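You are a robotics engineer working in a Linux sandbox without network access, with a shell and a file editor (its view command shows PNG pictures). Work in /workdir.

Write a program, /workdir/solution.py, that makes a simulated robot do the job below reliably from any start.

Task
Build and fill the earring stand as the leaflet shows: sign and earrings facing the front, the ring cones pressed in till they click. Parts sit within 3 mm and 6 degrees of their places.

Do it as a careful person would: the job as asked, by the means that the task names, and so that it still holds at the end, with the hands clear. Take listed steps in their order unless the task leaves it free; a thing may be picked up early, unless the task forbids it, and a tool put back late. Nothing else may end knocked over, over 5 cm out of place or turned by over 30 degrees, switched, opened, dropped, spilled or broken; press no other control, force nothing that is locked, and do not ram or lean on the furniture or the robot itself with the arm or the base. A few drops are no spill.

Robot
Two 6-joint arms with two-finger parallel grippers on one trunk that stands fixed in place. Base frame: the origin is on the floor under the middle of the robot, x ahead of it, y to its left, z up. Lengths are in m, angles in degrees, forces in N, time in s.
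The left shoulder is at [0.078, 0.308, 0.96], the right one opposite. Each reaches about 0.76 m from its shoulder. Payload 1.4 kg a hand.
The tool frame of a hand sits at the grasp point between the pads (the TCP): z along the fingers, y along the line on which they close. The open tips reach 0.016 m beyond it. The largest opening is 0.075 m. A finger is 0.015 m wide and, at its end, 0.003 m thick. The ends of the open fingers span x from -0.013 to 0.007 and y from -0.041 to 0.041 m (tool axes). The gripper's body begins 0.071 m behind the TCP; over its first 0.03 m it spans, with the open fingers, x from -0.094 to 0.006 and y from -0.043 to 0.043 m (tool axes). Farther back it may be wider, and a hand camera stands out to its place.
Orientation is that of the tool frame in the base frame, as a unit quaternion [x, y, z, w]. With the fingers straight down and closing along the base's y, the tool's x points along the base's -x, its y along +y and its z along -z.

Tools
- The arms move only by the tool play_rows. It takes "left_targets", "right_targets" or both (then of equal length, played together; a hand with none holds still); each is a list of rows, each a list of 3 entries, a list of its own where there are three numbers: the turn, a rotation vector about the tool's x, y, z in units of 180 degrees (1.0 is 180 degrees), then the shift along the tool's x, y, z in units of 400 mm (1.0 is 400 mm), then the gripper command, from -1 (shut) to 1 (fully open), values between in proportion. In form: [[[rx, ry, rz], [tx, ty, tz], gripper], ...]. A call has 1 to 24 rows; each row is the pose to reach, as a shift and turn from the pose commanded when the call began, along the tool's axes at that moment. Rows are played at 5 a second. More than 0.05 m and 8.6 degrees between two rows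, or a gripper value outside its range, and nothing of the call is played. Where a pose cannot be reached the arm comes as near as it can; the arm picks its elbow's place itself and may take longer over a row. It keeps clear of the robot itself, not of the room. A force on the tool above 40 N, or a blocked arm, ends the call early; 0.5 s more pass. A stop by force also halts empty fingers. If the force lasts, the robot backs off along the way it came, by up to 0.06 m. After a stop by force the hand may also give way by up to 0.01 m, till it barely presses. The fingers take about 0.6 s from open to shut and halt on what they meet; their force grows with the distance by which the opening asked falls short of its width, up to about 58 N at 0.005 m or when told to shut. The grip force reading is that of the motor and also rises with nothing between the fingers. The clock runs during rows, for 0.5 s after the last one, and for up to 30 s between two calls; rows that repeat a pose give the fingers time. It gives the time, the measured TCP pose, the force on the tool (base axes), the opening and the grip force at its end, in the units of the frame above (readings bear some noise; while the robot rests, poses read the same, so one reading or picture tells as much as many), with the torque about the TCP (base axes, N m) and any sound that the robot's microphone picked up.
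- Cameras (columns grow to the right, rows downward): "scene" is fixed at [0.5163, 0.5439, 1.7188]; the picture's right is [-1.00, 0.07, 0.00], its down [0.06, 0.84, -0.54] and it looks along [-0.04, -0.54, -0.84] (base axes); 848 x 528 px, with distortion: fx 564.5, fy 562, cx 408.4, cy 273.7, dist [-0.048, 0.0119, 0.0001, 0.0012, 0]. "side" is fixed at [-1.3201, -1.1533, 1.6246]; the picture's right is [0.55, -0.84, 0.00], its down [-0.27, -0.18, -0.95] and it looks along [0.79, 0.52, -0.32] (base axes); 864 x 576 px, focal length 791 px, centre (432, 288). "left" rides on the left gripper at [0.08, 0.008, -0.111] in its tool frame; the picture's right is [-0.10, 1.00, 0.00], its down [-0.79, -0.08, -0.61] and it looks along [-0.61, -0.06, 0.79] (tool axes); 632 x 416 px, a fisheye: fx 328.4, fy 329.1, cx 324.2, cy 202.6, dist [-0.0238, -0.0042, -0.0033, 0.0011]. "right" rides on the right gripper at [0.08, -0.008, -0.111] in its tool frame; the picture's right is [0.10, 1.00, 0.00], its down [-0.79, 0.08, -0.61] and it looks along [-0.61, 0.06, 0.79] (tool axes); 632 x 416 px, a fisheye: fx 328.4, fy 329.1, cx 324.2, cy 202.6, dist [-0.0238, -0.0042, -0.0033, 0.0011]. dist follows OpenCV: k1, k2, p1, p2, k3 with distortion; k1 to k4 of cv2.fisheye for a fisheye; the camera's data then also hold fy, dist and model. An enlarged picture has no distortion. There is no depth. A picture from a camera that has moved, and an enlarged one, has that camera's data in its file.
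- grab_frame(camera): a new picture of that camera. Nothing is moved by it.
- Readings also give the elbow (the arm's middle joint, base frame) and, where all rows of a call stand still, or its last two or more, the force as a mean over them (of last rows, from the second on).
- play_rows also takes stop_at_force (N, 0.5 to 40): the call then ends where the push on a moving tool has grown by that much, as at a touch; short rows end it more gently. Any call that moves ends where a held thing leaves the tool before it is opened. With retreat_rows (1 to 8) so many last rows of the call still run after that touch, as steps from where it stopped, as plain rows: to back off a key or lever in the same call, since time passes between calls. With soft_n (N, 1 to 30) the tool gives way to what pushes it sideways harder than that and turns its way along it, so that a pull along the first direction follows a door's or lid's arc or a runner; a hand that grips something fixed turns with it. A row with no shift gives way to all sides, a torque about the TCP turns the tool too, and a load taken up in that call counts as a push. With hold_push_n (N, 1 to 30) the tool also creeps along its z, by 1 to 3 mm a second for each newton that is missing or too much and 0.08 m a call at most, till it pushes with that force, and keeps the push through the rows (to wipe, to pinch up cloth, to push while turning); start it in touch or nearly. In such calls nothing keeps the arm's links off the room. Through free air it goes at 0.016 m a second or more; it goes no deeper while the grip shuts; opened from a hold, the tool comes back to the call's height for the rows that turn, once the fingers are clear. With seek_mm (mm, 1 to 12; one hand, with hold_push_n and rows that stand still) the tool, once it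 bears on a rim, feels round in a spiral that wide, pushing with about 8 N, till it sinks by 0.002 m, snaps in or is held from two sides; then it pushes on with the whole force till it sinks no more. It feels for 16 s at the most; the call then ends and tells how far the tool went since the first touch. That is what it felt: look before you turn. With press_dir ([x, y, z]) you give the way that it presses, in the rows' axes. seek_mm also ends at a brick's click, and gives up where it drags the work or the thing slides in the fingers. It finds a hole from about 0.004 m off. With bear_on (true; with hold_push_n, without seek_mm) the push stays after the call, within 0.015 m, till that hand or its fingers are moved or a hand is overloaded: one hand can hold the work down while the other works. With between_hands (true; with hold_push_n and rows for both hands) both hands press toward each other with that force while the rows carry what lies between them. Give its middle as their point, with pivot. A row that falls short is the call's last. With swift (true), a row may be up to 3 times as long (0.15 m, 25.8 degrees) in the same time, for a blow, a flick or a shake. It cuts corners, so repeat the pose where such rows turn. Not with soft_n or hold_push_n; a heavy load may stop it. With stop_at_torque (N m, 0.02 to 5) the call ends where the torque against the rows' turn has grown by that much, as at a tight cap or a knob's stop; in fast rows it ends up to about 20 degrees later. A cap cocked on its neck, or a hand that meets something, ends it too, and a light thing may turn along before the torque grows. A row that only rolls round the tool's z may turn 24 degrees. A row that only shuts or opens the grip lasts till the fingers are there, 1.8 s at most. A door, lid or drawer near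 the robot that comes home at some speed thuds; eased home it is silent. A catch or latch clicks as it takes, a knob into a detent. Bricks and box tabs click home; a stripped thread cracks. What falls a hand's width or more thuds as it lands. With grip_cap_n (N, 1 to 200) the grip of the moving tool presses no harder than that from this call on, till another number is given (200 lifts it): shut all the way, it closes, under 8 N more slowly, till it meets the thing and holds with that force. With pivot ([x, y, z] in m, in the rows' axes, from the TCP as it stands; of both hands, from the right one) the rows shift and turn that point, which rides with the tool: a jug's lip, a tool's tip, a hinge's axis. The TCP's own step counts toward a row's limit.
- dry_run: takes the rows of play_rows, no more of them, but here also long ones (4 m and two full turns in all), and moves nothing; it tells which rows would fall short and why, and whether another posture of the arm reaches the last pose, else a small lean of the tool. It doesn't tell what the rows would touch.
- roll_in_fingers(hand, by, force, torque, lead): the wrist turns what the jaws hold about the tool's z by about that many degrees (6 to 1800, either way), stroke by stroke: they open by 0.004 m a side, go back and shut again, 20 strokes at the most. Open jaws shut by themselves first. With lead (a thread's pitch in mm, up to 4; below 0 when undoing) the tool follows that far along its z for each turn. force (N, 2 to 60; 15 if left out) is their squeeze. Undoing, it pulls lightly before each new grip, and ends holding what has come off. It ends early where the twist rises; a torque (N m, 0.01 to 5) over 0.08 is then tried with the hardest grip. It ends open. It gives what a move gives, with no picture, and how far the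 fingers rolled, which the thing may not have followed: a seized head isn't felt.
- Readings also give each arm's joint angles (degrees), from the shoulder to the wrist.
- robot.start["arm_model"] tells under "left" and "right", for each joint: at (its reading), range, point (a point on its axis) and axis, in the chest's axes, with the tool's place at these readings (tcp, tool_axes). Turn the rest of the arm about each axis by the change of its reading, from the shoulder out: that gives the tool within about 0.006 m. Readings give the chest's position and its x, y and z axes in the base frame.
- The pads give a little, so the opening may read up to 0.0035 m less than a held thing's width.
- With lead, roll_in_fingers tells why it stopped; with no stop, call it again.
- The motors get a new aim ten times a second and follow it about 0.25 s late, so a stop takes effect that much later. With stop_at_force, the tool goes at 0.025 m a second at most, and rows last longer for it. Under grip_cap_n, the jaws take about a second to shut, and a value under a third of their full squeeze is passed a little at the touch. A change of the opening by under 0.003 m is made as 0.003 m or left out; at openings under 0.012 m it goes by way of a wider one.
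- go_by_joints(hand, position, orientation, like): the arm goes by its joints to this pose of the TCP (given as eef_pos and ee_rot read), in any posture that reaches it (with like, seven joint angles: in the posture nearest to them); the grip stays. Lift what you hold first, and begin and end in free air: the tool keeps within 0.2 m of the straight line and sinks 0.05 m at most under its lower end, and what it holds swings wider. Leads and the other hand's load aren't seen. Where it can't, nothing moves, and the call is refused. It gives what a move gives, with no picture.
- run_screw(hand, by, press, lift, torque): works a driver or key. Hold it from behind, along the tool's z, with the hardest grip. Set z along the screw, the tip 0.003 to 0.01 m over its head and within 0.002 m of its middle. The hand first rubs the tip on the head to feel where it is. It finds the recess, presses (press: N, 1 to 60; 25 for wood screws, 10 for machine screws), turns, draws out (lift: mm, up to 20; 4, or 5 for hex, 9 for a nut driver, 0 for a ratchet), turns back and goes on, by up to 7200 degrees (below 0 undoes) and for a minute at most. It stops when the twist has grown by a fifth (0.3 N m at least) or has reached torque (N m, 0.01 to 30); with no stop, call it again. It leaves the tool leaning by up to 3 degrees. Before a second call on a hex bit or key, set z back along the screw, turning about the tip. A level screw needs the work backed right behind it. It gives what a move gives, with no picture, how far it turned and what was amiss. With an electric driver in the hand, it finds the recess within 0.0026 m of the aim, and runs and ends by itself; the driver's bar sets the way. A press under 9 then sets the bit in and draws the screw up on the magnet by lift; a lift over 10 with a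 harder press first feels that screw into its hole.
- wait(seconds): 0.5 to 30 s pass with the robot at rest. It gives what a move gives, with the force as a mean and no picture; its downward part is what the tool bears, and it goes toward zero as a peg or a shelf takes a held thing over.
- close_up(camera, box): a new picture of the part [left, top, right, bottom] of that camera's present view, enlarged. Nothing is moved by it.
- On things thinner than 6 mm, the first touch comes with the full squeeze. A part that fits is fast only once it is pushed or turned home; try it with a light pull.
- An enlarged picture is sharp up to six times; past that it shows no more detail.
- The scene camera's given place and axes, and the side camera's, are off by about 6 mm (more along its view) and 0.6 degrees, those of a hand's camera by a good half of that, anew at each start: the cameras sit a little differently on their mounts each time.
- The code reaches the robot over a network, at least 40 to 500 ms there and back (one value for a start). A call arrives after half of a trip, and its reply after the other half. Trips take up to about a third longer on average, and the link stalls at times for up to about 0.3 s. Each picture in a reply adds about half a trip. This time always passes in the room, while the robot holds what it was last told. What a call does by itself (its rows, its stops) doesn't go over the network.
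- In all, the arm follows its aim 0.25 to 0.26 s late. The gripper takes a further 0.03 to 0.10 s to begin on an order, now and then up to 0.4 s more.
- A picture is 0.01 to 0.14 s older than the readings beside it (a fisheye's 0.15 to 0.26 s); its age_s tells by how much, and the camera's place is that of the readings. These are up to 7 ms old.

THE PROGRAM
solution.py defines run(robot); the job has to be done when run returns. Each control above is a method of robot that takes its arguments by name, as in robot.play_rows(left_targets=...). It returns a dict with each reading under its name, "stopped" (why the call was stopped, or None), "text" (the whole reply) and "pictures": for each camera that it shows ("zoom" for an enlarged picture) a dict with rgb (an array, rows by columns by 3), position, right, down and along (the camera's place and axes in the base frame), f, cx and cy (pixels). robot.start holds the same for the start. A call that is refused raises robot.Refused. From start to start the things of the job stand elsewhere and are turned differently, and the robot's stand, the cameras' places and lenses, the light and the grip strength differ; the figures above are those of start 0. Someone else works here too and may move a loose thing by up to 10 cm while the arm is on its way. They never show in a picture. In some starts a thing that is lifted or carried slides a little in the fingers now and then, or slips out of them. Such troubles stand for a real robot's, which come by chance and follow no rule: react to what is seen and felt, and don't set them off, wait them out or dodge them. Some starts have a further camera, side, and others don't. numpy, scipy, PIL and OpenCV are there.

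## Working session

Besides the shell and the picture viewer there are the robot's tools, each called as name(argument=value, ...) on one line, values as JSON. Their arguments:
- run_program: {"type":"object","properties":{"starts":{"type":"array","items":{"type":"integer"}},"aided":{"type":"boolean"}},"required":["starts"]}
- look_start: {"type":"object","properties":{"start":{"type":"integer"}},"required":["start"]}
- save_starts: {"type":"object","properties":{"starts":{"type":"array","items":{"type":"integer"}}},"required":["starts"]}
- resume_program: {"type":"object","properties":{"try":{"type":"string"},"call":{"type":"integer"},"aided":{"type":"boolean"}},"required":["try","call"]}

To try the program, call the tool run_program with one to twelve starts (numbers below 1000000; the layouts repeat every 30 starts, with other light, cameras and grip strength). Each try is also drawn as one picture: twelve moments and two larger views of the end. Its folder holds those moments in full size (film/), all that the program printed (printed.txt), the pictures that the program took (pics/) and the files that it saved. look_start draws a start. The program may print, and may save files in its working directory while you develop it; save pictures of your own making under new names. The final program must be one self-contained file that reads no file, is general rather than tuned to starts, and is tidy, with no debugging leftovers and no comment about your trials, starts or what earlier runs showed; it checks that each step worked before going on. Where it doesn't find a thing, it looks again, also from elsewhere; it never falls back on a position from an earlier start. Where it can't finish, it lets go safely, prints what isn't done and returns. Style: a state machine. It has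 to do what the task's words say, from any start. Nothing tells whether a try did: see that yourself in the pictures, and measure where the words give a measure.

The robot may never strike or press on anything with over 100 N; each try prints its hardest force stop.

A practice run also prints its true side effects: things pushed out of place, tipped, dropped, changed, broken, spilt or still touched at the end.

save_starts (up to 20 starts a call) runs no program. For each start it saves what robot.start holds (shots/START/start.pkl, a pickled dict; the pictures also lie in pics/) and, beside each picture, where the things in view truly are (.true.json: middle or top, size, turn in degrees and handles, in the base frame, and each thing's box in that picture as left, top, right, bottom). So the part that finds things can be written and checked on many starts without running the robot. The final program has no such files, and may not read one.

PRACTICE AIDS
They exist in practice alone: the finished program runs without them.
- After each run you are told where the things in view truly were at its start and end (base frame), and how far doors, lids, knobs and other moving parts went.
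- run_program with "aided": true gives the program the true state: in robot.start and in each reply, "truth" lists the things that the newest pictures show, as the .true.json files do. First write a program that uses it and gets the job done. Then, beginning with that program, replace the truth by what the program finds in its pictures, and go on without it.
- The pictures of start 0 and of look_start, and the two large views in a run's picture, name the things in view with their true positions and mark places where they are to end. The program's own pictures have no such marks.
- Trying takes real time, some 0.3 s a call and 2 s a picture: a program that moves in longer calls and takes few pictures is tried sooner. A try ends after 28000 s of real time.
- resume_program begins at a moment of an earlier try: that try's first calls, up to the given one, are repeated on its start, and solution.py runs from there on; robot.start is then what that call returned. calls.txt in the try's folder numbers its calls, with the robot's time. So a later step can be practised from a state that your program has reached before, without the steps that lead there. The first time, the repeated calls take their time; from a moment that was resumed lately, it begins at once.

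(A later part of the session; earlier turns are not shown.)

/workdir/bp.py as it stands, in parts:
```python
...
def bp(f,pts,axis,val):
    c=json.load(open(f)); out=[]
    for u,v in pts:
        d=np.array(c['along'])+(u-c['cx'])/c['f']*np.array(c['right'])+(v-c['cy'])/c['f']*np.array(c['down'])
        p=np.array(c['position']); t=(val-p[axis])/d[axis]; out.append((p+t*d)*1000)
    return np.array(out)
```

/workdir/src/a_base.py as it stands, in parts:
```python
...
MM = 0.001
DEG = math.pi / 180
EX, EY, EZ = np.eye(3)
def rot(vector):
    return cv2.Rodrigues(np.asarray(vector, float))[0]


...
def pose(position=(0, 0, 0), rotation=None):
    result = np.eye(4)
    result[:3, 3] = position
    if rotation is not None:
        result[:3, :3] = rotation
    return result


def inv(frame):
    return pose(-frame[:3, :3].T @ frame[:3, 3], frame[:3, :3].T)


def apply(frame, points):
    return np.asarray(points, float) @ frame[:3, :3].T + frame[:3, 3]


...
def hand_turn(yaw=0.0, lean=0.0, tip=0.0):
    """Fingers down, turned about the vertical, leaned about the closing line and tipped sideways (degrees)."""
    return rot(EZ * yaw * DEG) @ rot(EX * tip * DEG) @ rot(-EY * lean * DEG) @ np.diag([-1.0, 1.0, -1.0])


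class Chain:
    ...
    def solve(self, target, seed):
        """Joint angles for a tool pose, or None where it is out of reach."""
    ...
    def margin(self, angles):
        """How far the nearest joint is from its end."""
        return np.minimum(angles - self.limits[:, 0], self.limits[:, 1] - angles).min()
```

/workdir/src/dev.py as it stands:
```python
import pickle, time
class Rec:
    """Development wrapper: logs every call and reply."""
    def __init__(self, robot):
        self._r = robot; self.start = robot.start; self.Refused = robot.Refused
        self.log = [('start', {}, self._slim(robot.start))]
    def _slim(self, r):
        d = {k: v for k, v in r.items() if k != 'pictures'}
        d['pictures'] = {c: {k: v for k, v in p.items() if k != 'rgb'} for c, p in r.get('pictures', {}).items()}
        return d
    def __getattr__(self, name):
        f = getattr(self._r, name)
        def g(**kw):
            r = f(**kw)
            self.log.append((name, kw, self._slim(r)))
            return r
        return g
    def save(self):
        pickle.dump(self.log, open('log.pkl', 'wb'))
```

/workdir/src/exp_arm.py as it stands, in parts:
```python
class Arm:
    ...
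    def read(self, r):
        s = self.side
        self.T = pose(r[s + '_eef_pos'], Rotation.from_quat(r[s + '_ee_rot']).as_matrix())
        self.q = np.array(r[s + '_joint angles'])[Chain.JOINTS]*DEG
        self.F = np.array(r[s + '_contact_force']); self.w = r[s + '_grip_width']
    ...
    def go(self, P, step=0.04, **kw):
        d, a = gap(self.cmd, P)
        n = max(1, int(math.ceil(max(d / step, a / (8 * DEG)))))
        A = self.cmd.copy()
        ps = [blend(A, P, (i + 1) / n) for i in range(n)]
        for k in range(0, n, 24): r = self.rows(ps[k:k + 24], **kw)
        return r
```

View /tmp/a.png

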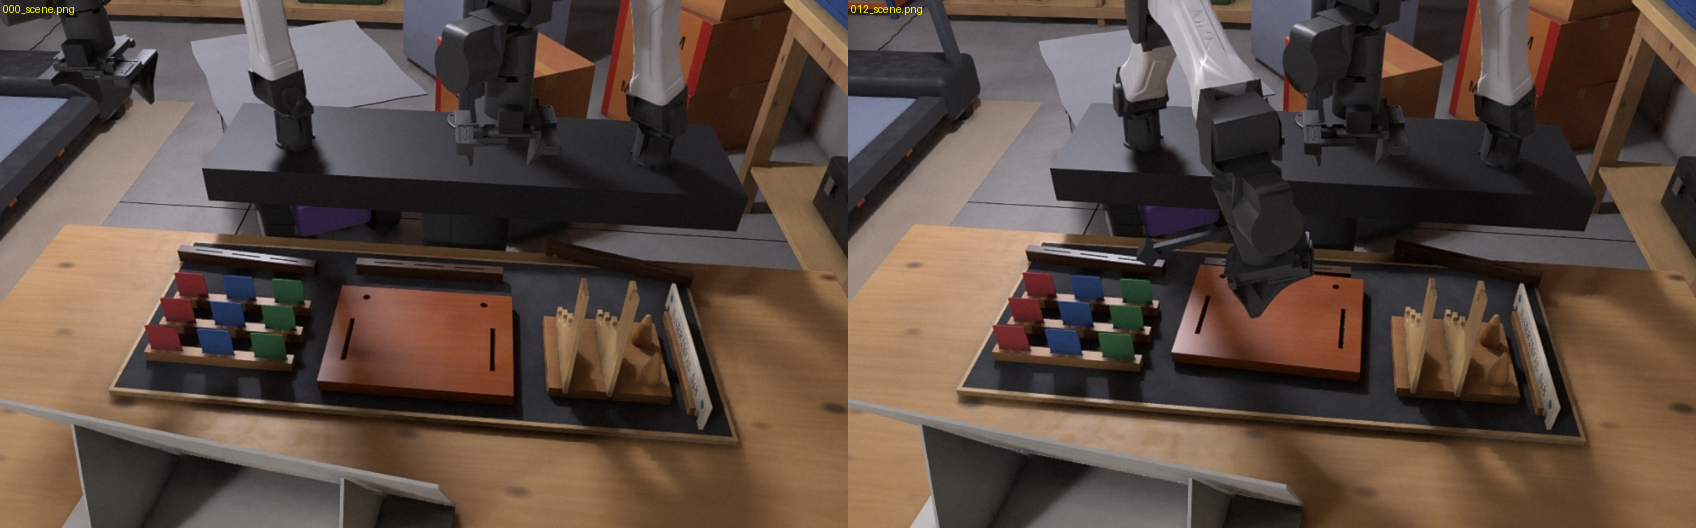

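```bash
cd /workdir; cat > src/c_vision.py <<'E'


# ---------------------------------------------------------------- vision


class View:
    """One picture with its lens."""

    def __init__(self, picture):
        axes = np.array([picture["right"], picture["down"], picture["along"]]).T
        self.frame = pose(picture["position"], Rotation.from_matrix(axes).as_matrix())
        self.focal = np.array([picture["f"], picture.get("fy", picture["f"])])
        self.centre = np.array([picture["cx"], picture["cy"]]) - PIXEL_MIDDLE
        self.model = picture.get("model")
        self.dist = picture.get("dist")
        self.rgb = np.asarray(picture["rgb"], np.float32)
        self.size = np.array(self.rgb.shape[1::-1])
        self.tone = np.log(cv2.GaussianBlur(self.rgb, (0, 0), 0.7) + 20)

    def project(self, points):
        """Pixels of points given in the camera's frame."""
        flat = points[..., :2] / np.maximum(points[..., 2:], 1e-3)
        r2 = (flat ** 2).sum(-1, keepdims=True)
        if self.model == "fisheye":
            r = np.sqrt(r2) + 1e-9
            angle = np.arctan(r)
            flat = flat * angle * np.polyval(np.r_[self.dist[::-1], 1], angle ** 2) / r
        elif self.model == "radial":
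            k1, k2, p1, p2, k3 = self.dist
            r2 = np.minimum(r2, 1.5)
            x, y = flat[..., :1], flat[..., 1:]
            skew = np.concatenate([2 * p1 * x * y + p2 * (r2 + 2 * x * x), p1 * (r2 + 2 * y * y) + 2 * p2 * x * y], -1)
            flat = flat * (1 + r2 * (k1 + r2 * (k2 + r2 * k3))) + skew
        return flat * self.focal + self.centre

    def shows(self, points, border=3):
        pixels = self.project(points)
        inside = ((pixels > border) & (pixels < self.size - 1 - border)).all(-1)
        return inside & (points[..., 2] > 0.5 * np.linalg.norm(points, axis=-1))

    def sample(self, image, pixels):
        flat = pixels.reshape(len(pixels), -1, 2).astype(np.float32)
        values = cv2.remap(image, flat, None, cv2.INTER_LINEAR, borderMode=cv2.BORDER_REPLICATE)
        return values.reshape(pixels.shape[:-1] + image.shape[2:])


def spread(shift=(0, 0, 0), turn=(0, 0, 0), about=(0, 0, 0)):
    """How far a pose may be off, in mm and degrees: one column for each free motion."""
    matrix = np.diag(np.r_[np.array(shift) * MM, np.array(turn) * DEG])
    matrix[:3, 3:] = np.cross(about, matrix[3:, 3:].T).T
    return matrix[:, np.abs(matrix).sum(0) > 0]


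class Body:
    """A shape with a pose in its parent's frame (the robot's without one) and the doubt about that pose."""

    def __init__(self, shape, local, parent=None, doubt=None):
        self.shape, self.local, self.parent = shape, local, parent
        self.doubt = spread() if doubt is None else doubt

    @property
    def frame(self):
        return self.local if self.parent is None else self.parent.frame @ self.local

    def lineage(self):
        return [self] + ([] if self.parent is None else self.parent.lineage())


def nudged(frame, motion):
    return frame @ pose(motion[:3], rot(motion[3:]))


def hidden(points, eye, body):
    """Which points the body hides from the eye."""
    to_body = inv(body.frame)
    starts = apply(to_body, points)
    rays = apply(to_body, eye) - starts
    scale = 1 / np.where(np.abs(rays) < 1e-9, 1e-9, rays)
    result = np.zeros(len(points), bool)
    for low, high in body.shape.boxes:
        a, b = (low - starts) * scale, (high - starts) * scale
        result |= np.maximum(np.minimum(a, b).max(1), 0) < np.minimum(np.maximum(a, b).min(1), 1)
    return result


class Marks:
    """Points on the model edges that a view shows, each with the picture's edges found beside it."""

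    CANDIDATES = 5

    def __init__(self, view, camera, bodies, screen, pitch):
        self.view, self.camera = view, camera
        eye, to_camera = camera.frame[:3, 3], inv(camera.frame)
        ends, owners, dark = [], [], []
        for index, body in enumerate(bodies):
            edges, sides = body.shape.outline(apply(inv(body.frame), eye))
            ends.append(apply(body.frame, edges))
            dark.append(sides @ body.frame[:3, :3].T)
            owners.append(np.full(len(edges), index))
        ends, owners, dark = np.concatenate(ends), np.concatenate(owners), np.concatenate(dark)
        rays = ends - eye
        rays /= np.linalg.norm(rays, axis=2, keepdims=True)
        lengths = np.linalg.norm(rays[:, 0] - rays[:, 1], axis=1) * view.focal[0]
        counts = np.where(lengths > 4, np.maximum(1, lengths // pitch), 0).astype(int)
        edge = np.repeat(np.arange(len(ends)), counts)
        share = (np.arange(len(edge)) - np.repeat(np.cumsum(counts) - counts, counts) + 0.5) / counts[edge]
        points = ends[edge, 0] + share[:, None] * (ends[edge, 1] - ends[edge, 0])
        seen = apply(to_camera, points)
        keep = view.shows(seen) & ~screen(seen)
        edge, share, points = edge[keep], share[keep], points[keep]
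        keep = np.ones(len(edge), bool)
        for index, body in enumerate(bodies):
            tested = keep & ((owners[edge] != index) | body.shape.hides_itself)
            keep[tested] = ~hidden(points[tested], eye, body)
        self.edge, self.share, self.points = edge[keep], share[keep], points[keep]
        self.owner = owners[self.edge]
        along = (ends[self.edge, 1] - ends[self.edge, 0]) @ to_camera[:3, :3].T
        seen = apply(to_camera, self.points)
        self.pixels = view.project(seen)
        slope = np.stack([view.project(seen + 1e-5 * axis) - self.pixels for axis in np.eye(3)], -1) / 1e-5
        self.tangent = np.einsum("nij,nj->ni", slope, along)
        self.tangent /= np.linalg.norm(self.tangent, axis=1, keepdims=True) + 1e-12
        self.normal = self.tangent[:, ::-1] * [1, -1]
        self.gain = np.einsum("ni,nij->nj", self.normal, slope) @ to_camera[:3, :3]
        self.polarity = np.sign(np.einsum("ni,ni->n", self.gain, dark[self.edge]))
        crowd = np.bincount(self.edge, minlength=1)[self.edge]
        self.noise = np.sqrt(0.5 ** 2 + crowd * (0.12 ** 2 + (0.06 * MM) ** 2 * (self.gain ** 2).sum(1)))

    def slopes(self, node, bodies):
        """How the marks move across their edges with each free motion of one node."""
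        moved = np.array([node in body.lineage() for body in bodies], float) - (node in self.camera.lineage())
        frame = node.frame
        gain = self.gain @ frame[:3, :3]
        arms = apply(inv(frame), self.points)
        return moved[self.owner, None] * (np.hstack([gain, np.cross(arms, gain)]) @ node.doubt)

    def search(self, reach):
        """Offsets and strengths of the sharpest colour steps within reach of each mark."""
        radius = int(reach.max()) + 4
        steps = np.arange(-radius, radius + 1)
        grid = (self.pixels[:, None, None] + steps[None, :, None, None] * self.normal[:, None, None]
                + np.linspace(-2.4, 2.4, 5)[None, None, :, None] * self.tangent[:, None, None])
        profile = self.view.sample(self.view.tone, grid).mean(2)
        change = np.gradient(profile, axis=1)
        light = change.mean(2)
        strength = np.sqrt(light ** 2 + 1.5 * ((change - light[..., None]) ** 2).mean(2))
        strength *= np.where(light * self.polarity[:, None] > 0, 0.15, 1.0)
        left, middle, right = strength[:, 2:-4], strength[:, 3:-3], strength[:, 4:-2]
        sharp = middle - 0.8 * np.minimum(strength[:, :-6], strength[:, 6:]) - 0.003
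        offsets = steps[3:-3] + 0.5 * (left - right) / np.minimum(left - 2 * middle + right, -1e-9)
        peak = (middle > left) & (middle >= right) & (sharp > 0) & (np.abs(steps[3:-3]) <= reach[:, None])
        value = np.where(peak, sharp / (np.abs(sharp) + 0.02), 0)
        best = np.argsort(-value * np.exp(-0.5 * (steps[3:-3] / reach[:, None]) ** 2), axis=1)[:, :self.CANDIDATES]
        return np.take_along_axis(np.where(peak, offsets, 0), best, 1), np.take_along_axis(value, best, 1)


class Fit:
    """Moves the camera and the bodies, within the doubt about each, till the model edges lie on the pictures'."""

    def __init__(self, views, camera, bodies, screen=None, rounds=3, starts=1500):
        self.views, self.camera, self.bodies = views, camera, bodies
        self.screen = screen or (lambda points: np.zeros(len(points), bool))
        nodes = camera.lineage() + [node for body in bodies for node in body.lineage()]
        self.nodes = [node for node in dict.fromkeys(nodes) if node.doubt.shape[1]]
        self.columns = np.cumsum([0] + [node.doubt.shape[1] for node in self.nodes])
        self.before = [node.local for node in self.nodes]
        self.state = np.zeros(self.columns[-1])
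        self.covariance = np.eye(len(self.state))
        self.random = np.random.default_rng(0)
        self.support = np.zeros(len(bodies))
        self.count = np.zeros(len(bodies), int)
        for index in range(rounds):
            if not self.improve(0.3 ** index, starts if index == 0 else starts // 8, index == rounds - 1):
                break

    def improve(self, share, starts, last):
        self.marks = [Marks(view, self.camera, self.bodies, self.screen, 8 if last else 14) for view in self.views]
        self.marks = [marks for marks in self.marks if len(marks.edge)]
        if not self.marks:
            return False
        slopes = [np.hstack([marks.slopes(node, self.bodies) for node in self.nodes]) for marks in self.marks]
        reach = [np.clip(3 * share * np.linalg.norm(slope, axis=1), 5, 90) for slope in slopes]
        found = [marks.search(limit) for marks, limit in zip(self.marks, reach)]
        self.offsets, self.values = (np.concatenate(part).astype(np.float32) for part in zip(*found))
        self.slope, reach = np.concatenate(slopes), np.concatenate(reach)
        self.noise = np.concatenate([marks.noise for marks in self.marks])
        step = self.best_step(share, starts, reach)
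        self.place(self.state + step)
        owner = np.concatenate([marks.owner for marks in self.marks])
        self.weight, self.target = self.match(step[None], 1.2)
        self.miss = self.target[0] - self.slope @ step
        self.count = np.bincount(owner, minlength=len(self.bodies))
        self.support = np.bincount(owner, self.weight[0], len(self.bodies)) / np.maximum(self.count, 1)
        weighted = self.slope * (self.weight[0] / self.noise ** 2)[:, None]
        self.covariance = np.linalg.inv(self.slope.T @ weighted + np.eye(len(step)))
        return True

    def match(self, steps, width, rows=slice(None)):
        """For each trial step: every mark's best picture edge, as a weight and an offset."""
        offsets = self.offsets[rows]
        miss = (offsets - (steps @ self.slope[rows].T).astype(np.float32)[..., None]) / np.reshape(width, (-1, 1))
        weights = self.values[rows] * np.exp(-0.5 * miss ** 2)
        best = weights.argmax(2)
        return weights.max(2), offsets[np.arange(len(offsets)), best]

    def merit(self, steps, width, rows=slice(None)):
        worth = self.noise[rows] ** -0.5
        agreement = self.match(steps, width, rows)[0] @ worth * (self.noise ** -0.5).sum() / worth.sum()
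        return agreement - 0.5 * ((self.state + steps) ** 2).sum(1)

    def best_step(self, share, starts, reach):
        """Tries many poses, lets the most promising ones settle on the edges, and keeps the best."""
        rows = self.random.permutation(len(reach))[:350]
        steps = share * self.random.standard_normal((starts, len(self.state)))
        steps[0] = 0
        ranks = np.argsort(-self.merit(steps, np.maximum(reach[rows] / 12, 1.5), rows))
        steps = steps[np.r_[0, ranks[:max(4, starts // 60)]]]
        for scale in (8, 8, 12, 12, 18, 25, 35, 50, 100, 100):
            steps = self.settle(steps, np.maximum(reach / scale, 1.3))
        steps = steps[[self.merit(steps, 1.3).argmax()]]
        for _ in range(4):
            steps = self.settle(steps, 1.0)
        return steps[0]

    def settle(self, steps, width):
        weights, targets = self.match(steps, width)
        weights = weights / (self.noise ** 2 + (np.asarray(width) - 1.0) ** 2)
        weighted = weights[:, None, :] * self.slope.T
        matrices = weighted @ self.slope + np.eye(len(self.state))
        return np.linalg.solve(matrices, weighted @ targets[..., None] - self.state[:, None])[..., 0]

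    def place(self, state):
        self.state = state
        for node, before, first in zip(self.nodes, self.before, self.columns):
            node.local = nudged(before, node.doubt @ state[first:first + node.doubt.shape[1]])

    def undo(self):
        self.place(np.zeros_like(self.state))

    def doubt_about(self, node):
        """The covariance that is left about a node's pose."""
        first = self.columns[self.nodes.index(node)]
        block = slice(first, first + node.doubt.shape[1])
        return node.doubt @ self.covariance[block, block] @ node.doubt.T

    def agreement(self, *bodies):
        """How well the pictures bear out these bodies' edges (0 to 1), and how many marks that rests on."""
        chosen = [i for i, body in enumerate(self.bodies) if not bodies or body in bodies]
        count = self.count[chosen].sum()
        return (self.support[chosen] @ self.count[chosen]) / max(count, 1), count
E
cat > src/b_shapes_dev.py <<'E'
PIXEL_MIDDLE = 0.5
D = dict(base_x=95, base_y=125, base_h=18, slot_x0=-25.5, slot_x1=55.5, slot_y=98, slot_w=3.6, hole_x=-71, hole_y=85, hole_r=5.5,
  ck_t=3, ck_len=140, ck_h=165, step_h=20, step_dh=28, notch_d=6, notch_s=17, pitch=38, notch_w=8.6, riser=36, post=108, fork_s=125, fork_w=3.2, fork_d=18,
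  tab0=25, tab1=105, tab_d=14,
  rail_l=113, rail_w=8, rail_h=22, rn_y=98, rn_w=3.6, rn_d=5, rs_p=62, rs_l=22.7, rs_w=1.7,
  sg_l=115, sg_t=2.5, sg_h=42, sn_y=98, sn_w=3.6, sn_d=12,
  cd_w=22, cd_h=56, cd_t=1.25, cd_c=2.5,
  tray_x0=-205, tray_x1=120, tray_y0=-400, tray_y1=400, rim_w=5, rim_h=3,
  st_x=-53, st_y=-267, st_l=102, st_w=8, st_h=14, ss_l=22.7, ss_w=1.7,
  ho_x0=-62, ho_x1=74, ho_y0=170, ho_y1=326, ho_h=16, ck_x=-57, ck_y0=190, ck_y1=245,
  ss_x=90, sst_y0=346, sst_y1=364, sst_h=12, cone_r=13, cone_c=13, cone_h=50, cone_t=2.8, cone_x0=-20, cone_x1=50, cone_y=300, sign_z=4, card_z=3, card_dx=1.5)


class Shape:
    """Straight edges to look for, and boxes that hide what lies behind them. Built in mm."""

    hides_itself = True

    def __init__(self):
        self.edges, self.dark, self.boxes = np.zeros((0, 2, 3)), np.zeros((0, 3)), []

    def outline(self, eye):
        return self.edges, self.dark

    def lines(self, starts, ends, dark=0.0):
        self.edges = np.concatenate([self.edges, np.stack([starts, ends], 1) * MM])
        self.dark = np.concatenate([self.dark, np.broadcast_to(dark, (len(starts), 3))])
        return self

    def solid(self, low, high):
        self.boxes.append(((np.array(low) + 0.04) * MM, (np.array(high) - 0.04) * MM))
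        return self

    def prism(self, corners, depth):
        corners = np.array(corners, float)
        following = np.roll(corners, -1, 0)
        return self.lines(corners, following).lines(corners + depth, following + depth).lines(corners, corners + depth)

    def block(self, x0, x1, y0, y1, z0, z1):
        self.prism([(x0, y0, z0), (x1, y0, z0), (x1, y1, z0), (x0, y1, z0)], (z1 - z0) * EZ)
        return self.solid((x0, y0, z0), (x1, y1, z1))

    def opening(self, corners):
        """The rim of a dark slot or hole."""
        corners = np.array(corners, float)
        following = np.roll(corners, -1, 0)
        return self.lines(corners, following, corners.mean(0) - (corners + following) / 2)

    def slot(self, x, y, z, half_x, half_y):
        return self.opening([(x + i * half_x, y + j * half_y, z) for i, j in ((-1, -1), (1, -1), (1, 1), (-1, 1))])

    def board(self, along, half, tops, bottoms):
        """A board cut in steps. tops and bottoms alternate places along it with the heights between them."""
        across = np.abs(np.cross(along, EZ)) * half
        sides = [[(side[i + j], side[i + 1]) for i in range(0, len(side) - 1, 2) for j in (0, 2)]
                 for side in (tops, bottoms)]
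        self.prism([s * along + z * EZ - across for s, z in sides[0] + sides[1][::-1]], 2 * across)
        cuts = sorted(set(tops[::2] + bottoms[::2]))
        for start, end in zip(cuts, cuts[1:]):
            top, bottom = (side[2 * np.searchsorted(side[::2], (start + end) / 2) - 1] for side in (tops, bottoms))
            self.solid(start * along - across + bottom * EZ, end * along + across + top * EZ)
        return self


def circle(x, y, z, radius, count=16):
    angles = np.arange(count) * 2 * math.pi / count
    radius = radius * (1 + (math.pi / count) ** 2 / 3)
    return np.column_stack([x + radius * np.cos(angles), y + radius * np.sin(angles), np.full(count, z)])


class Cone(Shape):
    """A turned part, given by (height, radius) pairs; its outline depends on the eye's place."""

    hides_itself = False

    def __init__(self, profile):
        super().__init__()
        self.profile = np.array(profile, float)
        heights = np.linspace(0, self.profile[-1, 0], 6)
        for low, high in zip(heights, heights[1:]):
            radius = 0.9 * np.interp(low, *self.profile.T)
            self.solid((-radius, -radius, low), (radius, radius, high))

    def outline(self, eye):
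        eye = eye / MM
        bearing, distance = math.atan2(eye[1], eye[0]), math.hypot(eye[0], eye[1])
        edges = []
        for (z0, r0), (z1, r1) in zip(self.profile, self.profile[1:]):
            cosine = (r0 + (r1 - r0) * (eye[2] - z0) / (z1 - z0)) / distance
            width = math.acos(np.clip(cosine, -1, 1))
            if abs(cosine) < 1:
                for angle in (bearing - width, bearing + width):
                    edges.append([(r * math.cos(angle), r * math.sin(angle), z) for z, r in ((z0, r0), (z1, r1))])
        z, radius = self.profile[0]
        arc = [(radius * math.cos(a), radius * math.sin(a), z) for a in bearing + np.linspace(-1.4, 1.4, 11)]
        edges += zip(arc, arc[1:])
        return np.array(edges) * MM, np.zeros((len(edges), 3))


def make_shapes(D):
    d = type('D', (), D); S = {}
    s = Shape().block(-d.base_x, d.base_x, -d.base_y, d.base_y, -d.base_h, 0)
    for k in (-1, 1):
        s.slot((d.slot_x0 + d.slot_x1) / 2, k * d.slot_y, 0, (d.slot_x1 - d.slot_x0) / 2, d.slot_w).opening(circle(d.hole_x, k * d.hole_y, 0, d.hole_r))
    S['base'] = s
    tops = [0]
    for k in range(3):
        h = d.step_h + k * d.step_dh; c = d.notch_s + k * d.pitch
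        tops += [h, c - d.notch_w, h - d.notch_d, c + d.notch_w, h, d.riser + k * d.pitch if k < 2 else d.post]
    tops += [d.ck_h, d.fork_s - d.fork_w, d.ck_h - d.fork_d, d.fork_s + d.fork_w, d.ck_h, d.ck_len]
    S['cheek'] = Shape().board(EX, d.ck_t, tops, [0, 0, d.tab0, -d.tab_d, d.tab1, 0, d.ck_len])
    nb = lambda l, y, w, dd: [-l, 0, -y - w, dd, -y + w, 0, y - w, dd, y + w, 0, l]
    s = Shape().board(EY, d.rail_w, [-d.rail_l, d.rail_h, d.rail_l], nb(d.rail_l, d.rn_y, d.rn_w, d.rn_d))
    for k in (-1, 0, 1): s.slot(0, k * d.rs_p, d.rail_h, d.rs_w, d.rs_l)
    S['rail'] = s
    S['sign'] = Shape().board(EY, d.sg_t, [-d.sg_l, d.sg_h, d.sg_l], nb(d.sg_l, d.sn_y, d.sn_w, d.sn_d))
    w, h, c, t = d.cd_w, d.cd_h, d.cd_c, d.cd_t
    s = Shape().solid((-t, -w, 0), (t, w, h))
    for x in (-t, t):
        s.lines(np.array([(x, -w + c, 0), (x, -w, c), (x, w, c), (x, -w + 3, h), (x, -w + c, 0), (x, w - c, 0)]), np.array([(x, w - c, 0), (x, -w, h - 3), (x, w, h - 3), (x, w - 3, h), (x, -w, c), (x, w, c)]))
    S['card'] = s
    s = Shape().block(d.tray_x0, d.tray_x1, d.tray_y0, d.tray_y1, -12, d.rim_h); s.boxes = []
    s.edges = s.edges[4:8]; s.dark = s.dark[4:8]
    s.slot((d.tray_x0 + d.tray_x1) / 2, (d.tray_y0 + d.tray_y1) / 2, d.rim_h, (d.tray_x1 - d.tray_x0) / 2 - d.rim_w, (d.tray_y1 - d.tray_y0) / 2 - d.rim_w)
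    for k in range(3):
        x = d.st_x + 55 * k + d.card_dx
        s.block(x - d.st_w, x + d.st_w, d.st_y - d.st_l, d.st_y + d.st_l, 0, d.st_h)
        for j in (-1, 0, 1): s.slot(x, d.st_y + 72 * j, d.st_h, d.ss_w, d.ss_l)
    s.block(d.ho_x0, d.ho_x1, d.ho_y0, d.ho_y1, 0, d.ho_h)
    s.block(-d.ss_x, d.ss_x, d.sst_y0, d.sst_y1, 0, d.sst_h)
    S['tray'] = s
    S['cone'] = Cone([(0, d.cone_r), (d.cone_c, d.cone_r), (d.cone_h, d.cone_t)])
    return S


def kit_bodies(D, kitpose):
    d = type('D', (), D); S = make_shapes(D)
    P = lambda *p: pose(np.array(p) * MM)
    tray = Body(S['tray'], kitpose); B = {'tray': tray}
    B['base'] = Body(S['base'], P(0, 0, d.base_h), tray)
    for k, y in enumerate((d.ck_y0, d.ck_y1)): B[f'cheek{k}'] = Body(S['cheek'], P(d.ck_x, y, d.ho_h), tray)
    for k, x in enumerate((d.cone_x0, d.cone_x1)): B[f'cone{k}'] = Body(S['cone'], P(x, d.cone_y, d.ho_h), tray)
    B['sign'] = Body(S['sign'], P(0, 355, d.sign_z) @ pose(rotation=rot(EZ * 90 * DEG)), tray)
    for k in range(3):
        for j in (-1, 0, 1): B[f'card{k}{j+1}'] = Body(S['card'], P(d.st_x + 55 * k + d.card_dx, d.st_y + 72 * j, d.card_z), tray)
    return B, S
E
cat > src/devview.py <<'E'
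import json, glob, os
from PIL import Image
def load_pic(f):
    c = json.load(open(f.replace('.png', '.json'))); c = {k: (np.array(v) if isinstance(v, list) else v) for k, v in c.items()}
    c['rgb'] = np.array(Image.open(f).convert('RGB')); return c
def draw_fit(fit, scale=1.5):
    out = []; k = 0
    for m in fit.marks:
        im = cv2.resize(np.clip(255 * (m.view.rgb / 255) ** 0.7, 0, 255).astype(np.uint8), None, fx=scale, fy=scale, interpolation=cv2.INTER_CUBIC)
        n = len(m.edge); w = fit.weight[0][k:k + n]; p = m.pixels + m.normal * (fit.target[0] - fit.miss)[k:k + n, None]; k += n
        for q, ww in zip(p, w):
            cv2.circle(im, tuple(((q + .5) * scale * 16 - 8).astype(int).tolist()), 20, (0, 255, 0) if ww > 0.25 else (255, 0, 255), -1, cv2.LINE_AA, 4)
        out.append(im)
    return out
def save_row(ims, f='/tmp/a.png', cols=None):
    cols = cols or len(ims); h = max(i.shape[0] for i in ims); w = max(i.shape[1] for i in ims)
    M = np.zeros((h * ((len(ims) + cols - 1) // cols), w * cols, 3), np.uint8)
    for k, i in enumerate(ims): M[h * (k // cols):h * (k // cols) + i.shape[0], w * (k % cols):w * (k % cols) + i.shape[1]] = i
    Image.fromarray(M).save(f)
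E
cat > /tmp/t.py <<'E'
for f in ('a_base','b_shapes_dev','c_vision','devview'): exec(open(f'/workdir/src/{f}.py').read())
import time
ims=[]
for s,k in ((0,(0.525,-0.05)),(4,(0.425,-0.05))):
    B,S=kit_bodies(D,pose((*k,0.752)))
    v=View(load_pic(f'/workdir/shots/{s}/pics/000_scene.png'))
    cam=Body(None,v.frame,None,spread((5,5,8),(.6,.6,.6)))
    t=time.time(); F=Fit([v],cam,list(B.values())); print(time.time()-t,F.state.round(2),F.support.round(2),F.count)
    ims+=draw_fit(F,1.3)
    if s==0:
        from bp import bp
save_row(ims)
E
PYTHONPATH=. python3 /tmp/t.py
```

```text
Traceback (most recent call last):
  File "/tmp/t.py", line 1, in <module>
    for f in ('a_base','b_shapes_dev','c_vision','devview'): exec(open(f'/workdir/src/{f}.py').read())
                                                             ~~~~^^^^^^^^^^^^^^^^^^^^^^^^^^^^^^^^^^^^^
  File "<string>", line 3, in <module>
ModuleNotFoundError: No module named 'cv2'
```

View /tmp/a.png

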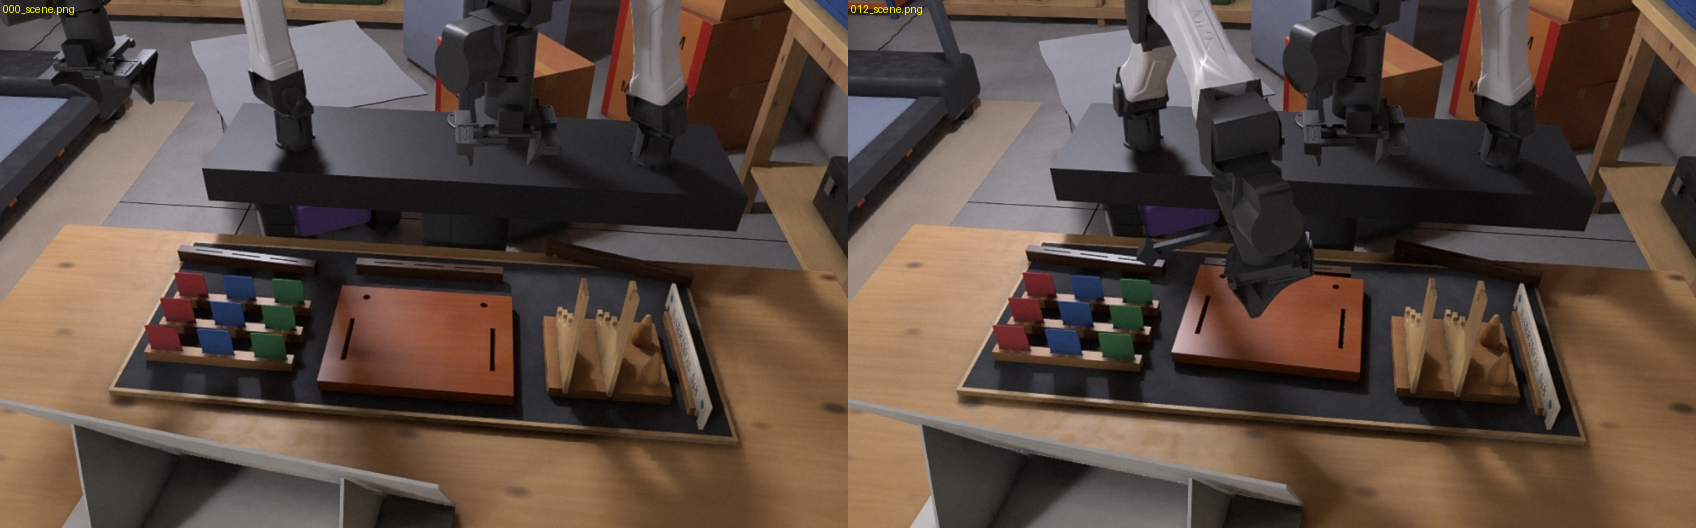

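```bash
cd /workdir; sed -i '/if s==0:/d;/from bp/d' /tmp/t.py; python3 /tmp/t.py
```

```text
0.15482115745544434 [-2.55  0.59 -0.1   1.37  1.02 -0.79] [0.72 0.86 0.72 0.77 0.   0.   0.87 0.74 0.34 0.49 0.55 0.26 0.24 0.7
 0.27 0.2 ] [385  75  38  39   0   0  38   5   5   5   5   5   5   5   5   5]
0.14761590957641602 [-2.27  0.79  1.28  1.22  0.57 -0.07] [0.55 0.77 0.55 0.55 0.54 0.56 0.48 0.73 0.73 0.67 0.71 0.76 0.75 0.72
 0.7  0.74] [538 117  65  66   6   6  41  10  12  12  12  12  12  12  12  12]
```

View /tmp/a.png

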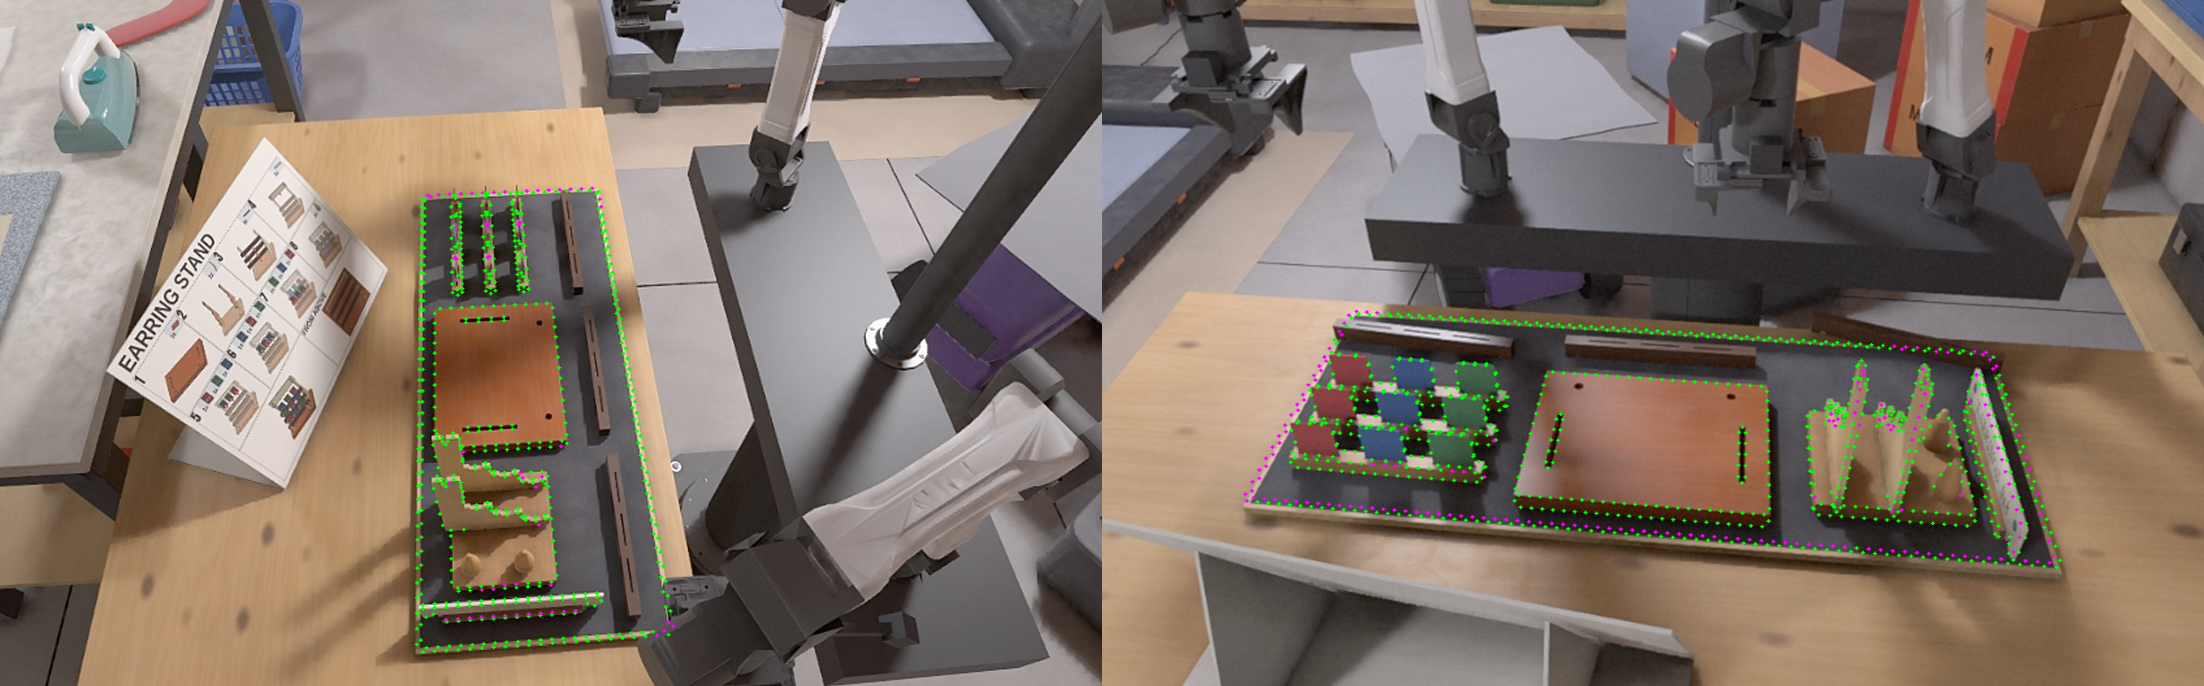

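```bash
cd /workdir; cat > /tmp/e5.py <<'E'
def run(robot):
    robot=Rec(robot)
    L,R=Arm(robot,'left'),Arm(robot,'right')
    sg=[t for t in robot.start['truth'] if t['name']=='earring sign'][0]['centre']
    K=np.array([sg[0],sg[1]-0.355,0])
    rng=np.random.default_rng(1)
    def snap(a,p,yaw,lean,box=None,tip=0):
        P=pose(K+p,hand_turn(yaw,lean,tip))
        q=a.chain.solve(P,a.q)
        if q is None or a.chain.margin(q)<2*DEG: print('skip',a.side,p); return
        a.go(P); 
        robot.grab_frame(camera=a.side)
        robot.close_up(camera=a.side,box=box or [200,20,440,260])
    L.go(pose((0.25,0.35,0.99),hand_turn(0,10)))
    for p,y,l in [((-.12,-.27,.9),0,0),((-.06,-.27,.86),0,20),((-.03,-.21,.86),20,40),((-.05,-.3,.85),-25,45),((-.02,-.2,.87),70,20),((-.14,-.27,.82),0,0),((-.14,-.24,.81),0,30),((-.12,-.22,.82),80,25),
        ((-.13,-.1,.83),80,10),((-.14,-.03,.82),0,0),((-.14,0,.81),30,30),((-.05,-.09,.82),0,15),((0.03,-.09,.82),10,35),((0.0,-.05,.83),70,30),((-.05,0.03,.84),40,35),((-.05,0.06,.82),40,45),((-.02,0.11,.85),60,45),((-.07,-.1,.9),30,10)]:
        snap(R,np.array(p),y,l)
    R.go(pose((0.25,-0.35,0.97),hand_turn(0,10)))
    for p,y,l in [((-.12,.25,.97),0,0),((-.1,.22,.88),0,15),((-.12,.24,.83),0,35),((-.12,.30,.86),-30,30),((-.13,.31,.85),10,20),((-.1,.33,.97),-40,10),((0,.33,.97),-80,20),((-0.01,.34,.86),-90,35),((-0.03,.37,.84),-90,45),((-0.06,.33,.98),-60,15),((-.12,.2,.98),-20,15),((-.12,.1,.84),-10,15),((-.03,.09,.82),0,25),((-.06,0,.83),-40,30),((-.13,0,.82),-70,20),((-.05,-.05,.86),-45,40)]:
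        snap(L,np.array(p),y,l)
    L.go(pose((0.25,0.3,0.99),hand_turn(0,10)))
    L.go(pose((0.15,0.5,0.99),hand_turn(0,10)))
    R.go(pose((0.15,-0.5,0.99),hand_turn(0,10)))
    robot.grab_frame(camera='scene')
    c=robot.start['pictures']['scene']
    for p in ((-.05,-.3,.76),(-.05,0,.76),(0,.27,.8)):
        d=K+p-c['position']; z=d@c['along']; u=c['cx']+c['f']*(d@c['right'])/z; v=c['cy']+c['f']*(d@c['down'])/z; h=c['f']*.16/z
        robot.close_up(camera='scene',box=[max(0,int(u-h*1.5)),max(0,int(v-h)),min(847,int(u+h*1.5)),min(527,int(v+h))])
    robot.save()
E
cat src/a_base.py src/dev.py src/exp_arm.py /tmp/e5.py > solution.py
```

```text
(no output)
```

run_program(starts=[4,24,0], aided=true)

```text
start 4: the program ran to its end; ended at 130 s after 111 calls; force stops 0; side effects: none; picture: runs/010_start4/film.png
truly, at the start (base frame, m): stepped cheek middle [0.438, 0.14, 0.843], turned -90.0 degrees; stepped cheek middle [0.438, 0.195, 0.843], turned -90.0 degrees; slotted card rail middle [0.225, 0.243, 0.763], turned 74.0 degrees; slotted card rail middle [0.275, -0.05, 0.763], turned -90.0 degrees; slotted card rail middle [0.279, -0.337, 0.763], turned 85.0 degrees; earring sign middle [0.425, 0.305, 0.777], turned 0.0 degrees; red earring card middle [0.372, -0.389, 0.783], turned -90.0 degrees; blue earring card middle [0.372, -0.317, 0.783], turned -90.0 degrees; green earring card middle [0.372, -0.245, 0.783], turned -90.0 degrees; green earring card middle [0.427, -0.245, 0.783], turned -90.0 degrees; red earring card middle [0.427, -0.389, 0.783], turned -90.0 degrees; blue earring card middle [0.427, -0.317, 0.783], turned -90.0 degrees; blue earring card middle [0.482, -0.317, 0.783], turned -90.0 degrees;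 green earring card middle [0.482, -0.245, 0.783], turned -90.0 degrees; red earring card middle [0.482, -0.389, 0.783], turned -90.0 degrees; ring cone middle [0.405, 0.25, 0.787], turned -90.0 degrees
truly, at the end (base frame, m): stepped cheek middle [0.438, 0.14, 0.843], turned -90.0 degrees; stepped cheek middle [0.438, 0.195, 0.843], turned -90.0 degrees; slotted card rail middle [0.225, 0.243, 0.763], turned 74.0 degrees; slotted card rail middle [0.275, -0.05, 0.763], turned -90.0 degrees; slotted card rail middle [0.279, -0.337, 0.763], turned 85.0 degrees; earring sign middle [0.425, 0.305, 0.777], turned 0.0 degrees; red earring card middle [0.372, -0.389, 0.783], turned -90.0 degrees; blue earring card middle [0.372, -0.317, 0.783], turned -90.0 degrees; green earring card middle [0.372, -0.245, 0.783], turned -90.0 degrees; green earring card middle [0.427, -0.245, 0.783], turned -90.0 degrees; red earring card middle [0.427, -0.389, 0.783], turned -90.0 degrees; blue earring card middle [0.427, -0.317, 0.783], turned -90.0 degrees; blue earring card middle [0.482, -0.317, 0.783], turned -90.0 degrees; green earring card middle [0.482, -0.245, 0.783], turned -90.0 degrees; red earring card middle [0.482, -0.389, 0.783], turned -90.0 degrees; ring cone middle [0.405, 0.25, 0.787], turned -90.0 degrees

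start 24: the program ran to its end; ended at 70 s after 111 calls; force stops 0; side effects: none; picture: runs/010_start24/film.png
truly, at the start (base frame, m): stepped cheek middle [0.438, 0.14, 0.843], turned -90.0 degrees; stepped cheek middle [0.438, 0.195, 0.843], turned -90.0 degrees; slotted card rail middle [0.27, 0.215, 0.763], turned -90.0 degrees; slotted card rail middle [0.275, -0.05, 0.763], turned -90.0 degrees; slotted card rail middle [0.422, -0.482, 0.751], turned 7.0 degrees; earring sign middle [0.425, 0.305, 0.777], turned 0.0 degrees; red earring card middle [0.372, -0.389, 0.783], turned -90.0 degrees; blue earring card middle [0.372, -0.317, 0.783], turned -90.0 degrees; green earring card middle [0.372, -0.245, 0.783], turned -90.0 degrees; green earring card middle [0.427, -0.245, 0.783], turned -90.0 degrees; red earring card middle [0.427, -0.389, 0.783], turned -90.0 degrees; blue earring card middle [0.427, -0.317, 0.783], turned -90.0 degrees; blue earring card middle [0.482, -0.317, 0.783], turned -90.0 degrees; green earring card middle [0.482, -0.245, 0.783], turned -90.0 degrees; red earring card middle [0.482, -0.389, 0.783], turned -90.0 degrees; ring cone middle [0.405, 0.25, 0.787], turned -90.0 degrees
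truly, at the end (base frame, m): stepped cheek middle [0.438, 0.14, 0.843], turned -90.0 degrees; stepped cheek middle [0.438, 0.195, 0.843], turned -90.0 degrees; slotted card rail middle [0.27, 0.215, 0.763], turned -90.0 degrees; slotted card rail middle [0.275, -0.05, 0.763], turned -90.0 degrees; slotted card rail middle [0.422, -0.482, 0.751], turned 7.0 degrees; earring sign middle [0.425, 0.305, 0.777], turned 0.0 degrees; red earring card middle [0.372, -0.389, 0.783], turned -90.0 degrees; blue earring card middle [0.372, -0.317, 0.783], turned -90.0 degrees; green earring card middle [0.372, -0.245, 0.783], turned -90.0 degrees; green earring card middle [0.427, -0.245, 0.783], turned -90.0 degrees; red earring card middle [0.427, -0.389, 0.783], turned -90.0 degrees; blue earring card middle [0.427, -0.317, 0.783], turned -90.0 degrees; blue earring card middle [0.482, -0.317, 0.783], turned -90.0 degrees; green earring card middle [0.482, -0.245, 0.783], turned -90.0 degrees; red earring card middle [0.482, -0.389, 0.783], turned -90.0 degrees; ring cone middle [0.405, 0.25, 0.787], turned -90.0 degrees

start 0: the program ran to its end; ended at 73 s after 108 calls; force stops 0; side effects: none; picture: runs/010_start0/film.png
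truly, at the start (base frame, m): stepped cheek middle [0.538, 0.14, 0.843], turned -90.0 degrees; stepped cheek middle [0.538, 0.195, 0.843], turned -90.0 degrees; slotted card rail middle [0.37, 0.215, 0.763], turned -90.0 degrees; slotted card rail middle [0.375, -0.05, 0.763], turned -90.0 degrees; slotted card rail middle [0.385, -0.315, 0.763], turned -90.0 degrees; earring sign middle [0.525, 0.305, 0.777], turned 0.0 degrees; red earring card middle [0.472, -0.389, 0.783], turned -90.0 degrees; blue earring card middle [0.472, -0.317, 0.783], turned -90.0 degrees; green earring card middle [0.472, -0.245, 0.783], turned -90.0 degrees; green earring card middle [0.527, -0.245, 0.783], turned -90.0 degrees; red earring card middle [0.527, -0.389, 0.783], turned -90.0 degrees; blue earring card middle [0.527, -0.317, 0.783], turned -90.0 degrees; blue earring card middle [0.582, -0.317, 0.783], turned -90.0 degrees; green earring card middle [0.582, -0.245, 0.783], turned -90.0 degrees; red earring card middle [0.582, -0.389, 0.783], turned -90.0 degrees; ring cone middle [0.505, 0.25, 0.787], turned -90.0 degrees
truly, at the end (base frame, m): stepped cheek middle [0.538, 0.14, 0.843], turned -90.0 degrees; stepped cheek middle [0.538, 0.195, 0.843], turned -90.0 degrees; slotted card rail middle [0.37, 0.215, 0.763], turned -90.0 degrees; slotted card rail middle [0.375, -0.05, 0.763], turned -90.0 degrees; slotted card rail middle [0.385, -0.315, 0.763], turned -90.0 degrees; earring sign middle [0.525, 0.305, 0.777], turned 0.0 degrees; red earring card middle [0.472, -0.389, 0.783], turned -90.0 degrees; blue earring card middle [0.472, -0.317, 0.783], turned -90.0 degrees; green earring card middle [0.472, -0.245, 0.783], turned -90.0 degrees; green earring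 card middle [0.527, -0.245, 0.783], turned -90.0 degrees; red earring card middle [0.527, -0.389, 0.783], turned -90.0 degrees; blue earring card middle [0.527, -0.317, 0.783], turned -90.0 degrees; blue earring card middle [0.582, -0.317, 0.783], turned -90.0 degrees; green earring card middle [0.582, -0.245, 0.783], turned -90.0 degrees; red earring card middle [0.582, -0.389, 0.783], turned -90.0 degrees; ring cone middle [0.505, 0.25, 0.787], turned -90.0 degrees
skip left [0.   0.33 0.97]
```

```bash
ls /workdir/runs
```

```text
002_start1
004_start0
005_start0
005_start20
005_start24
005_start7
006_start4
007_start0
008_start4
009_start4
010_start0
010_start24
010_start4
```

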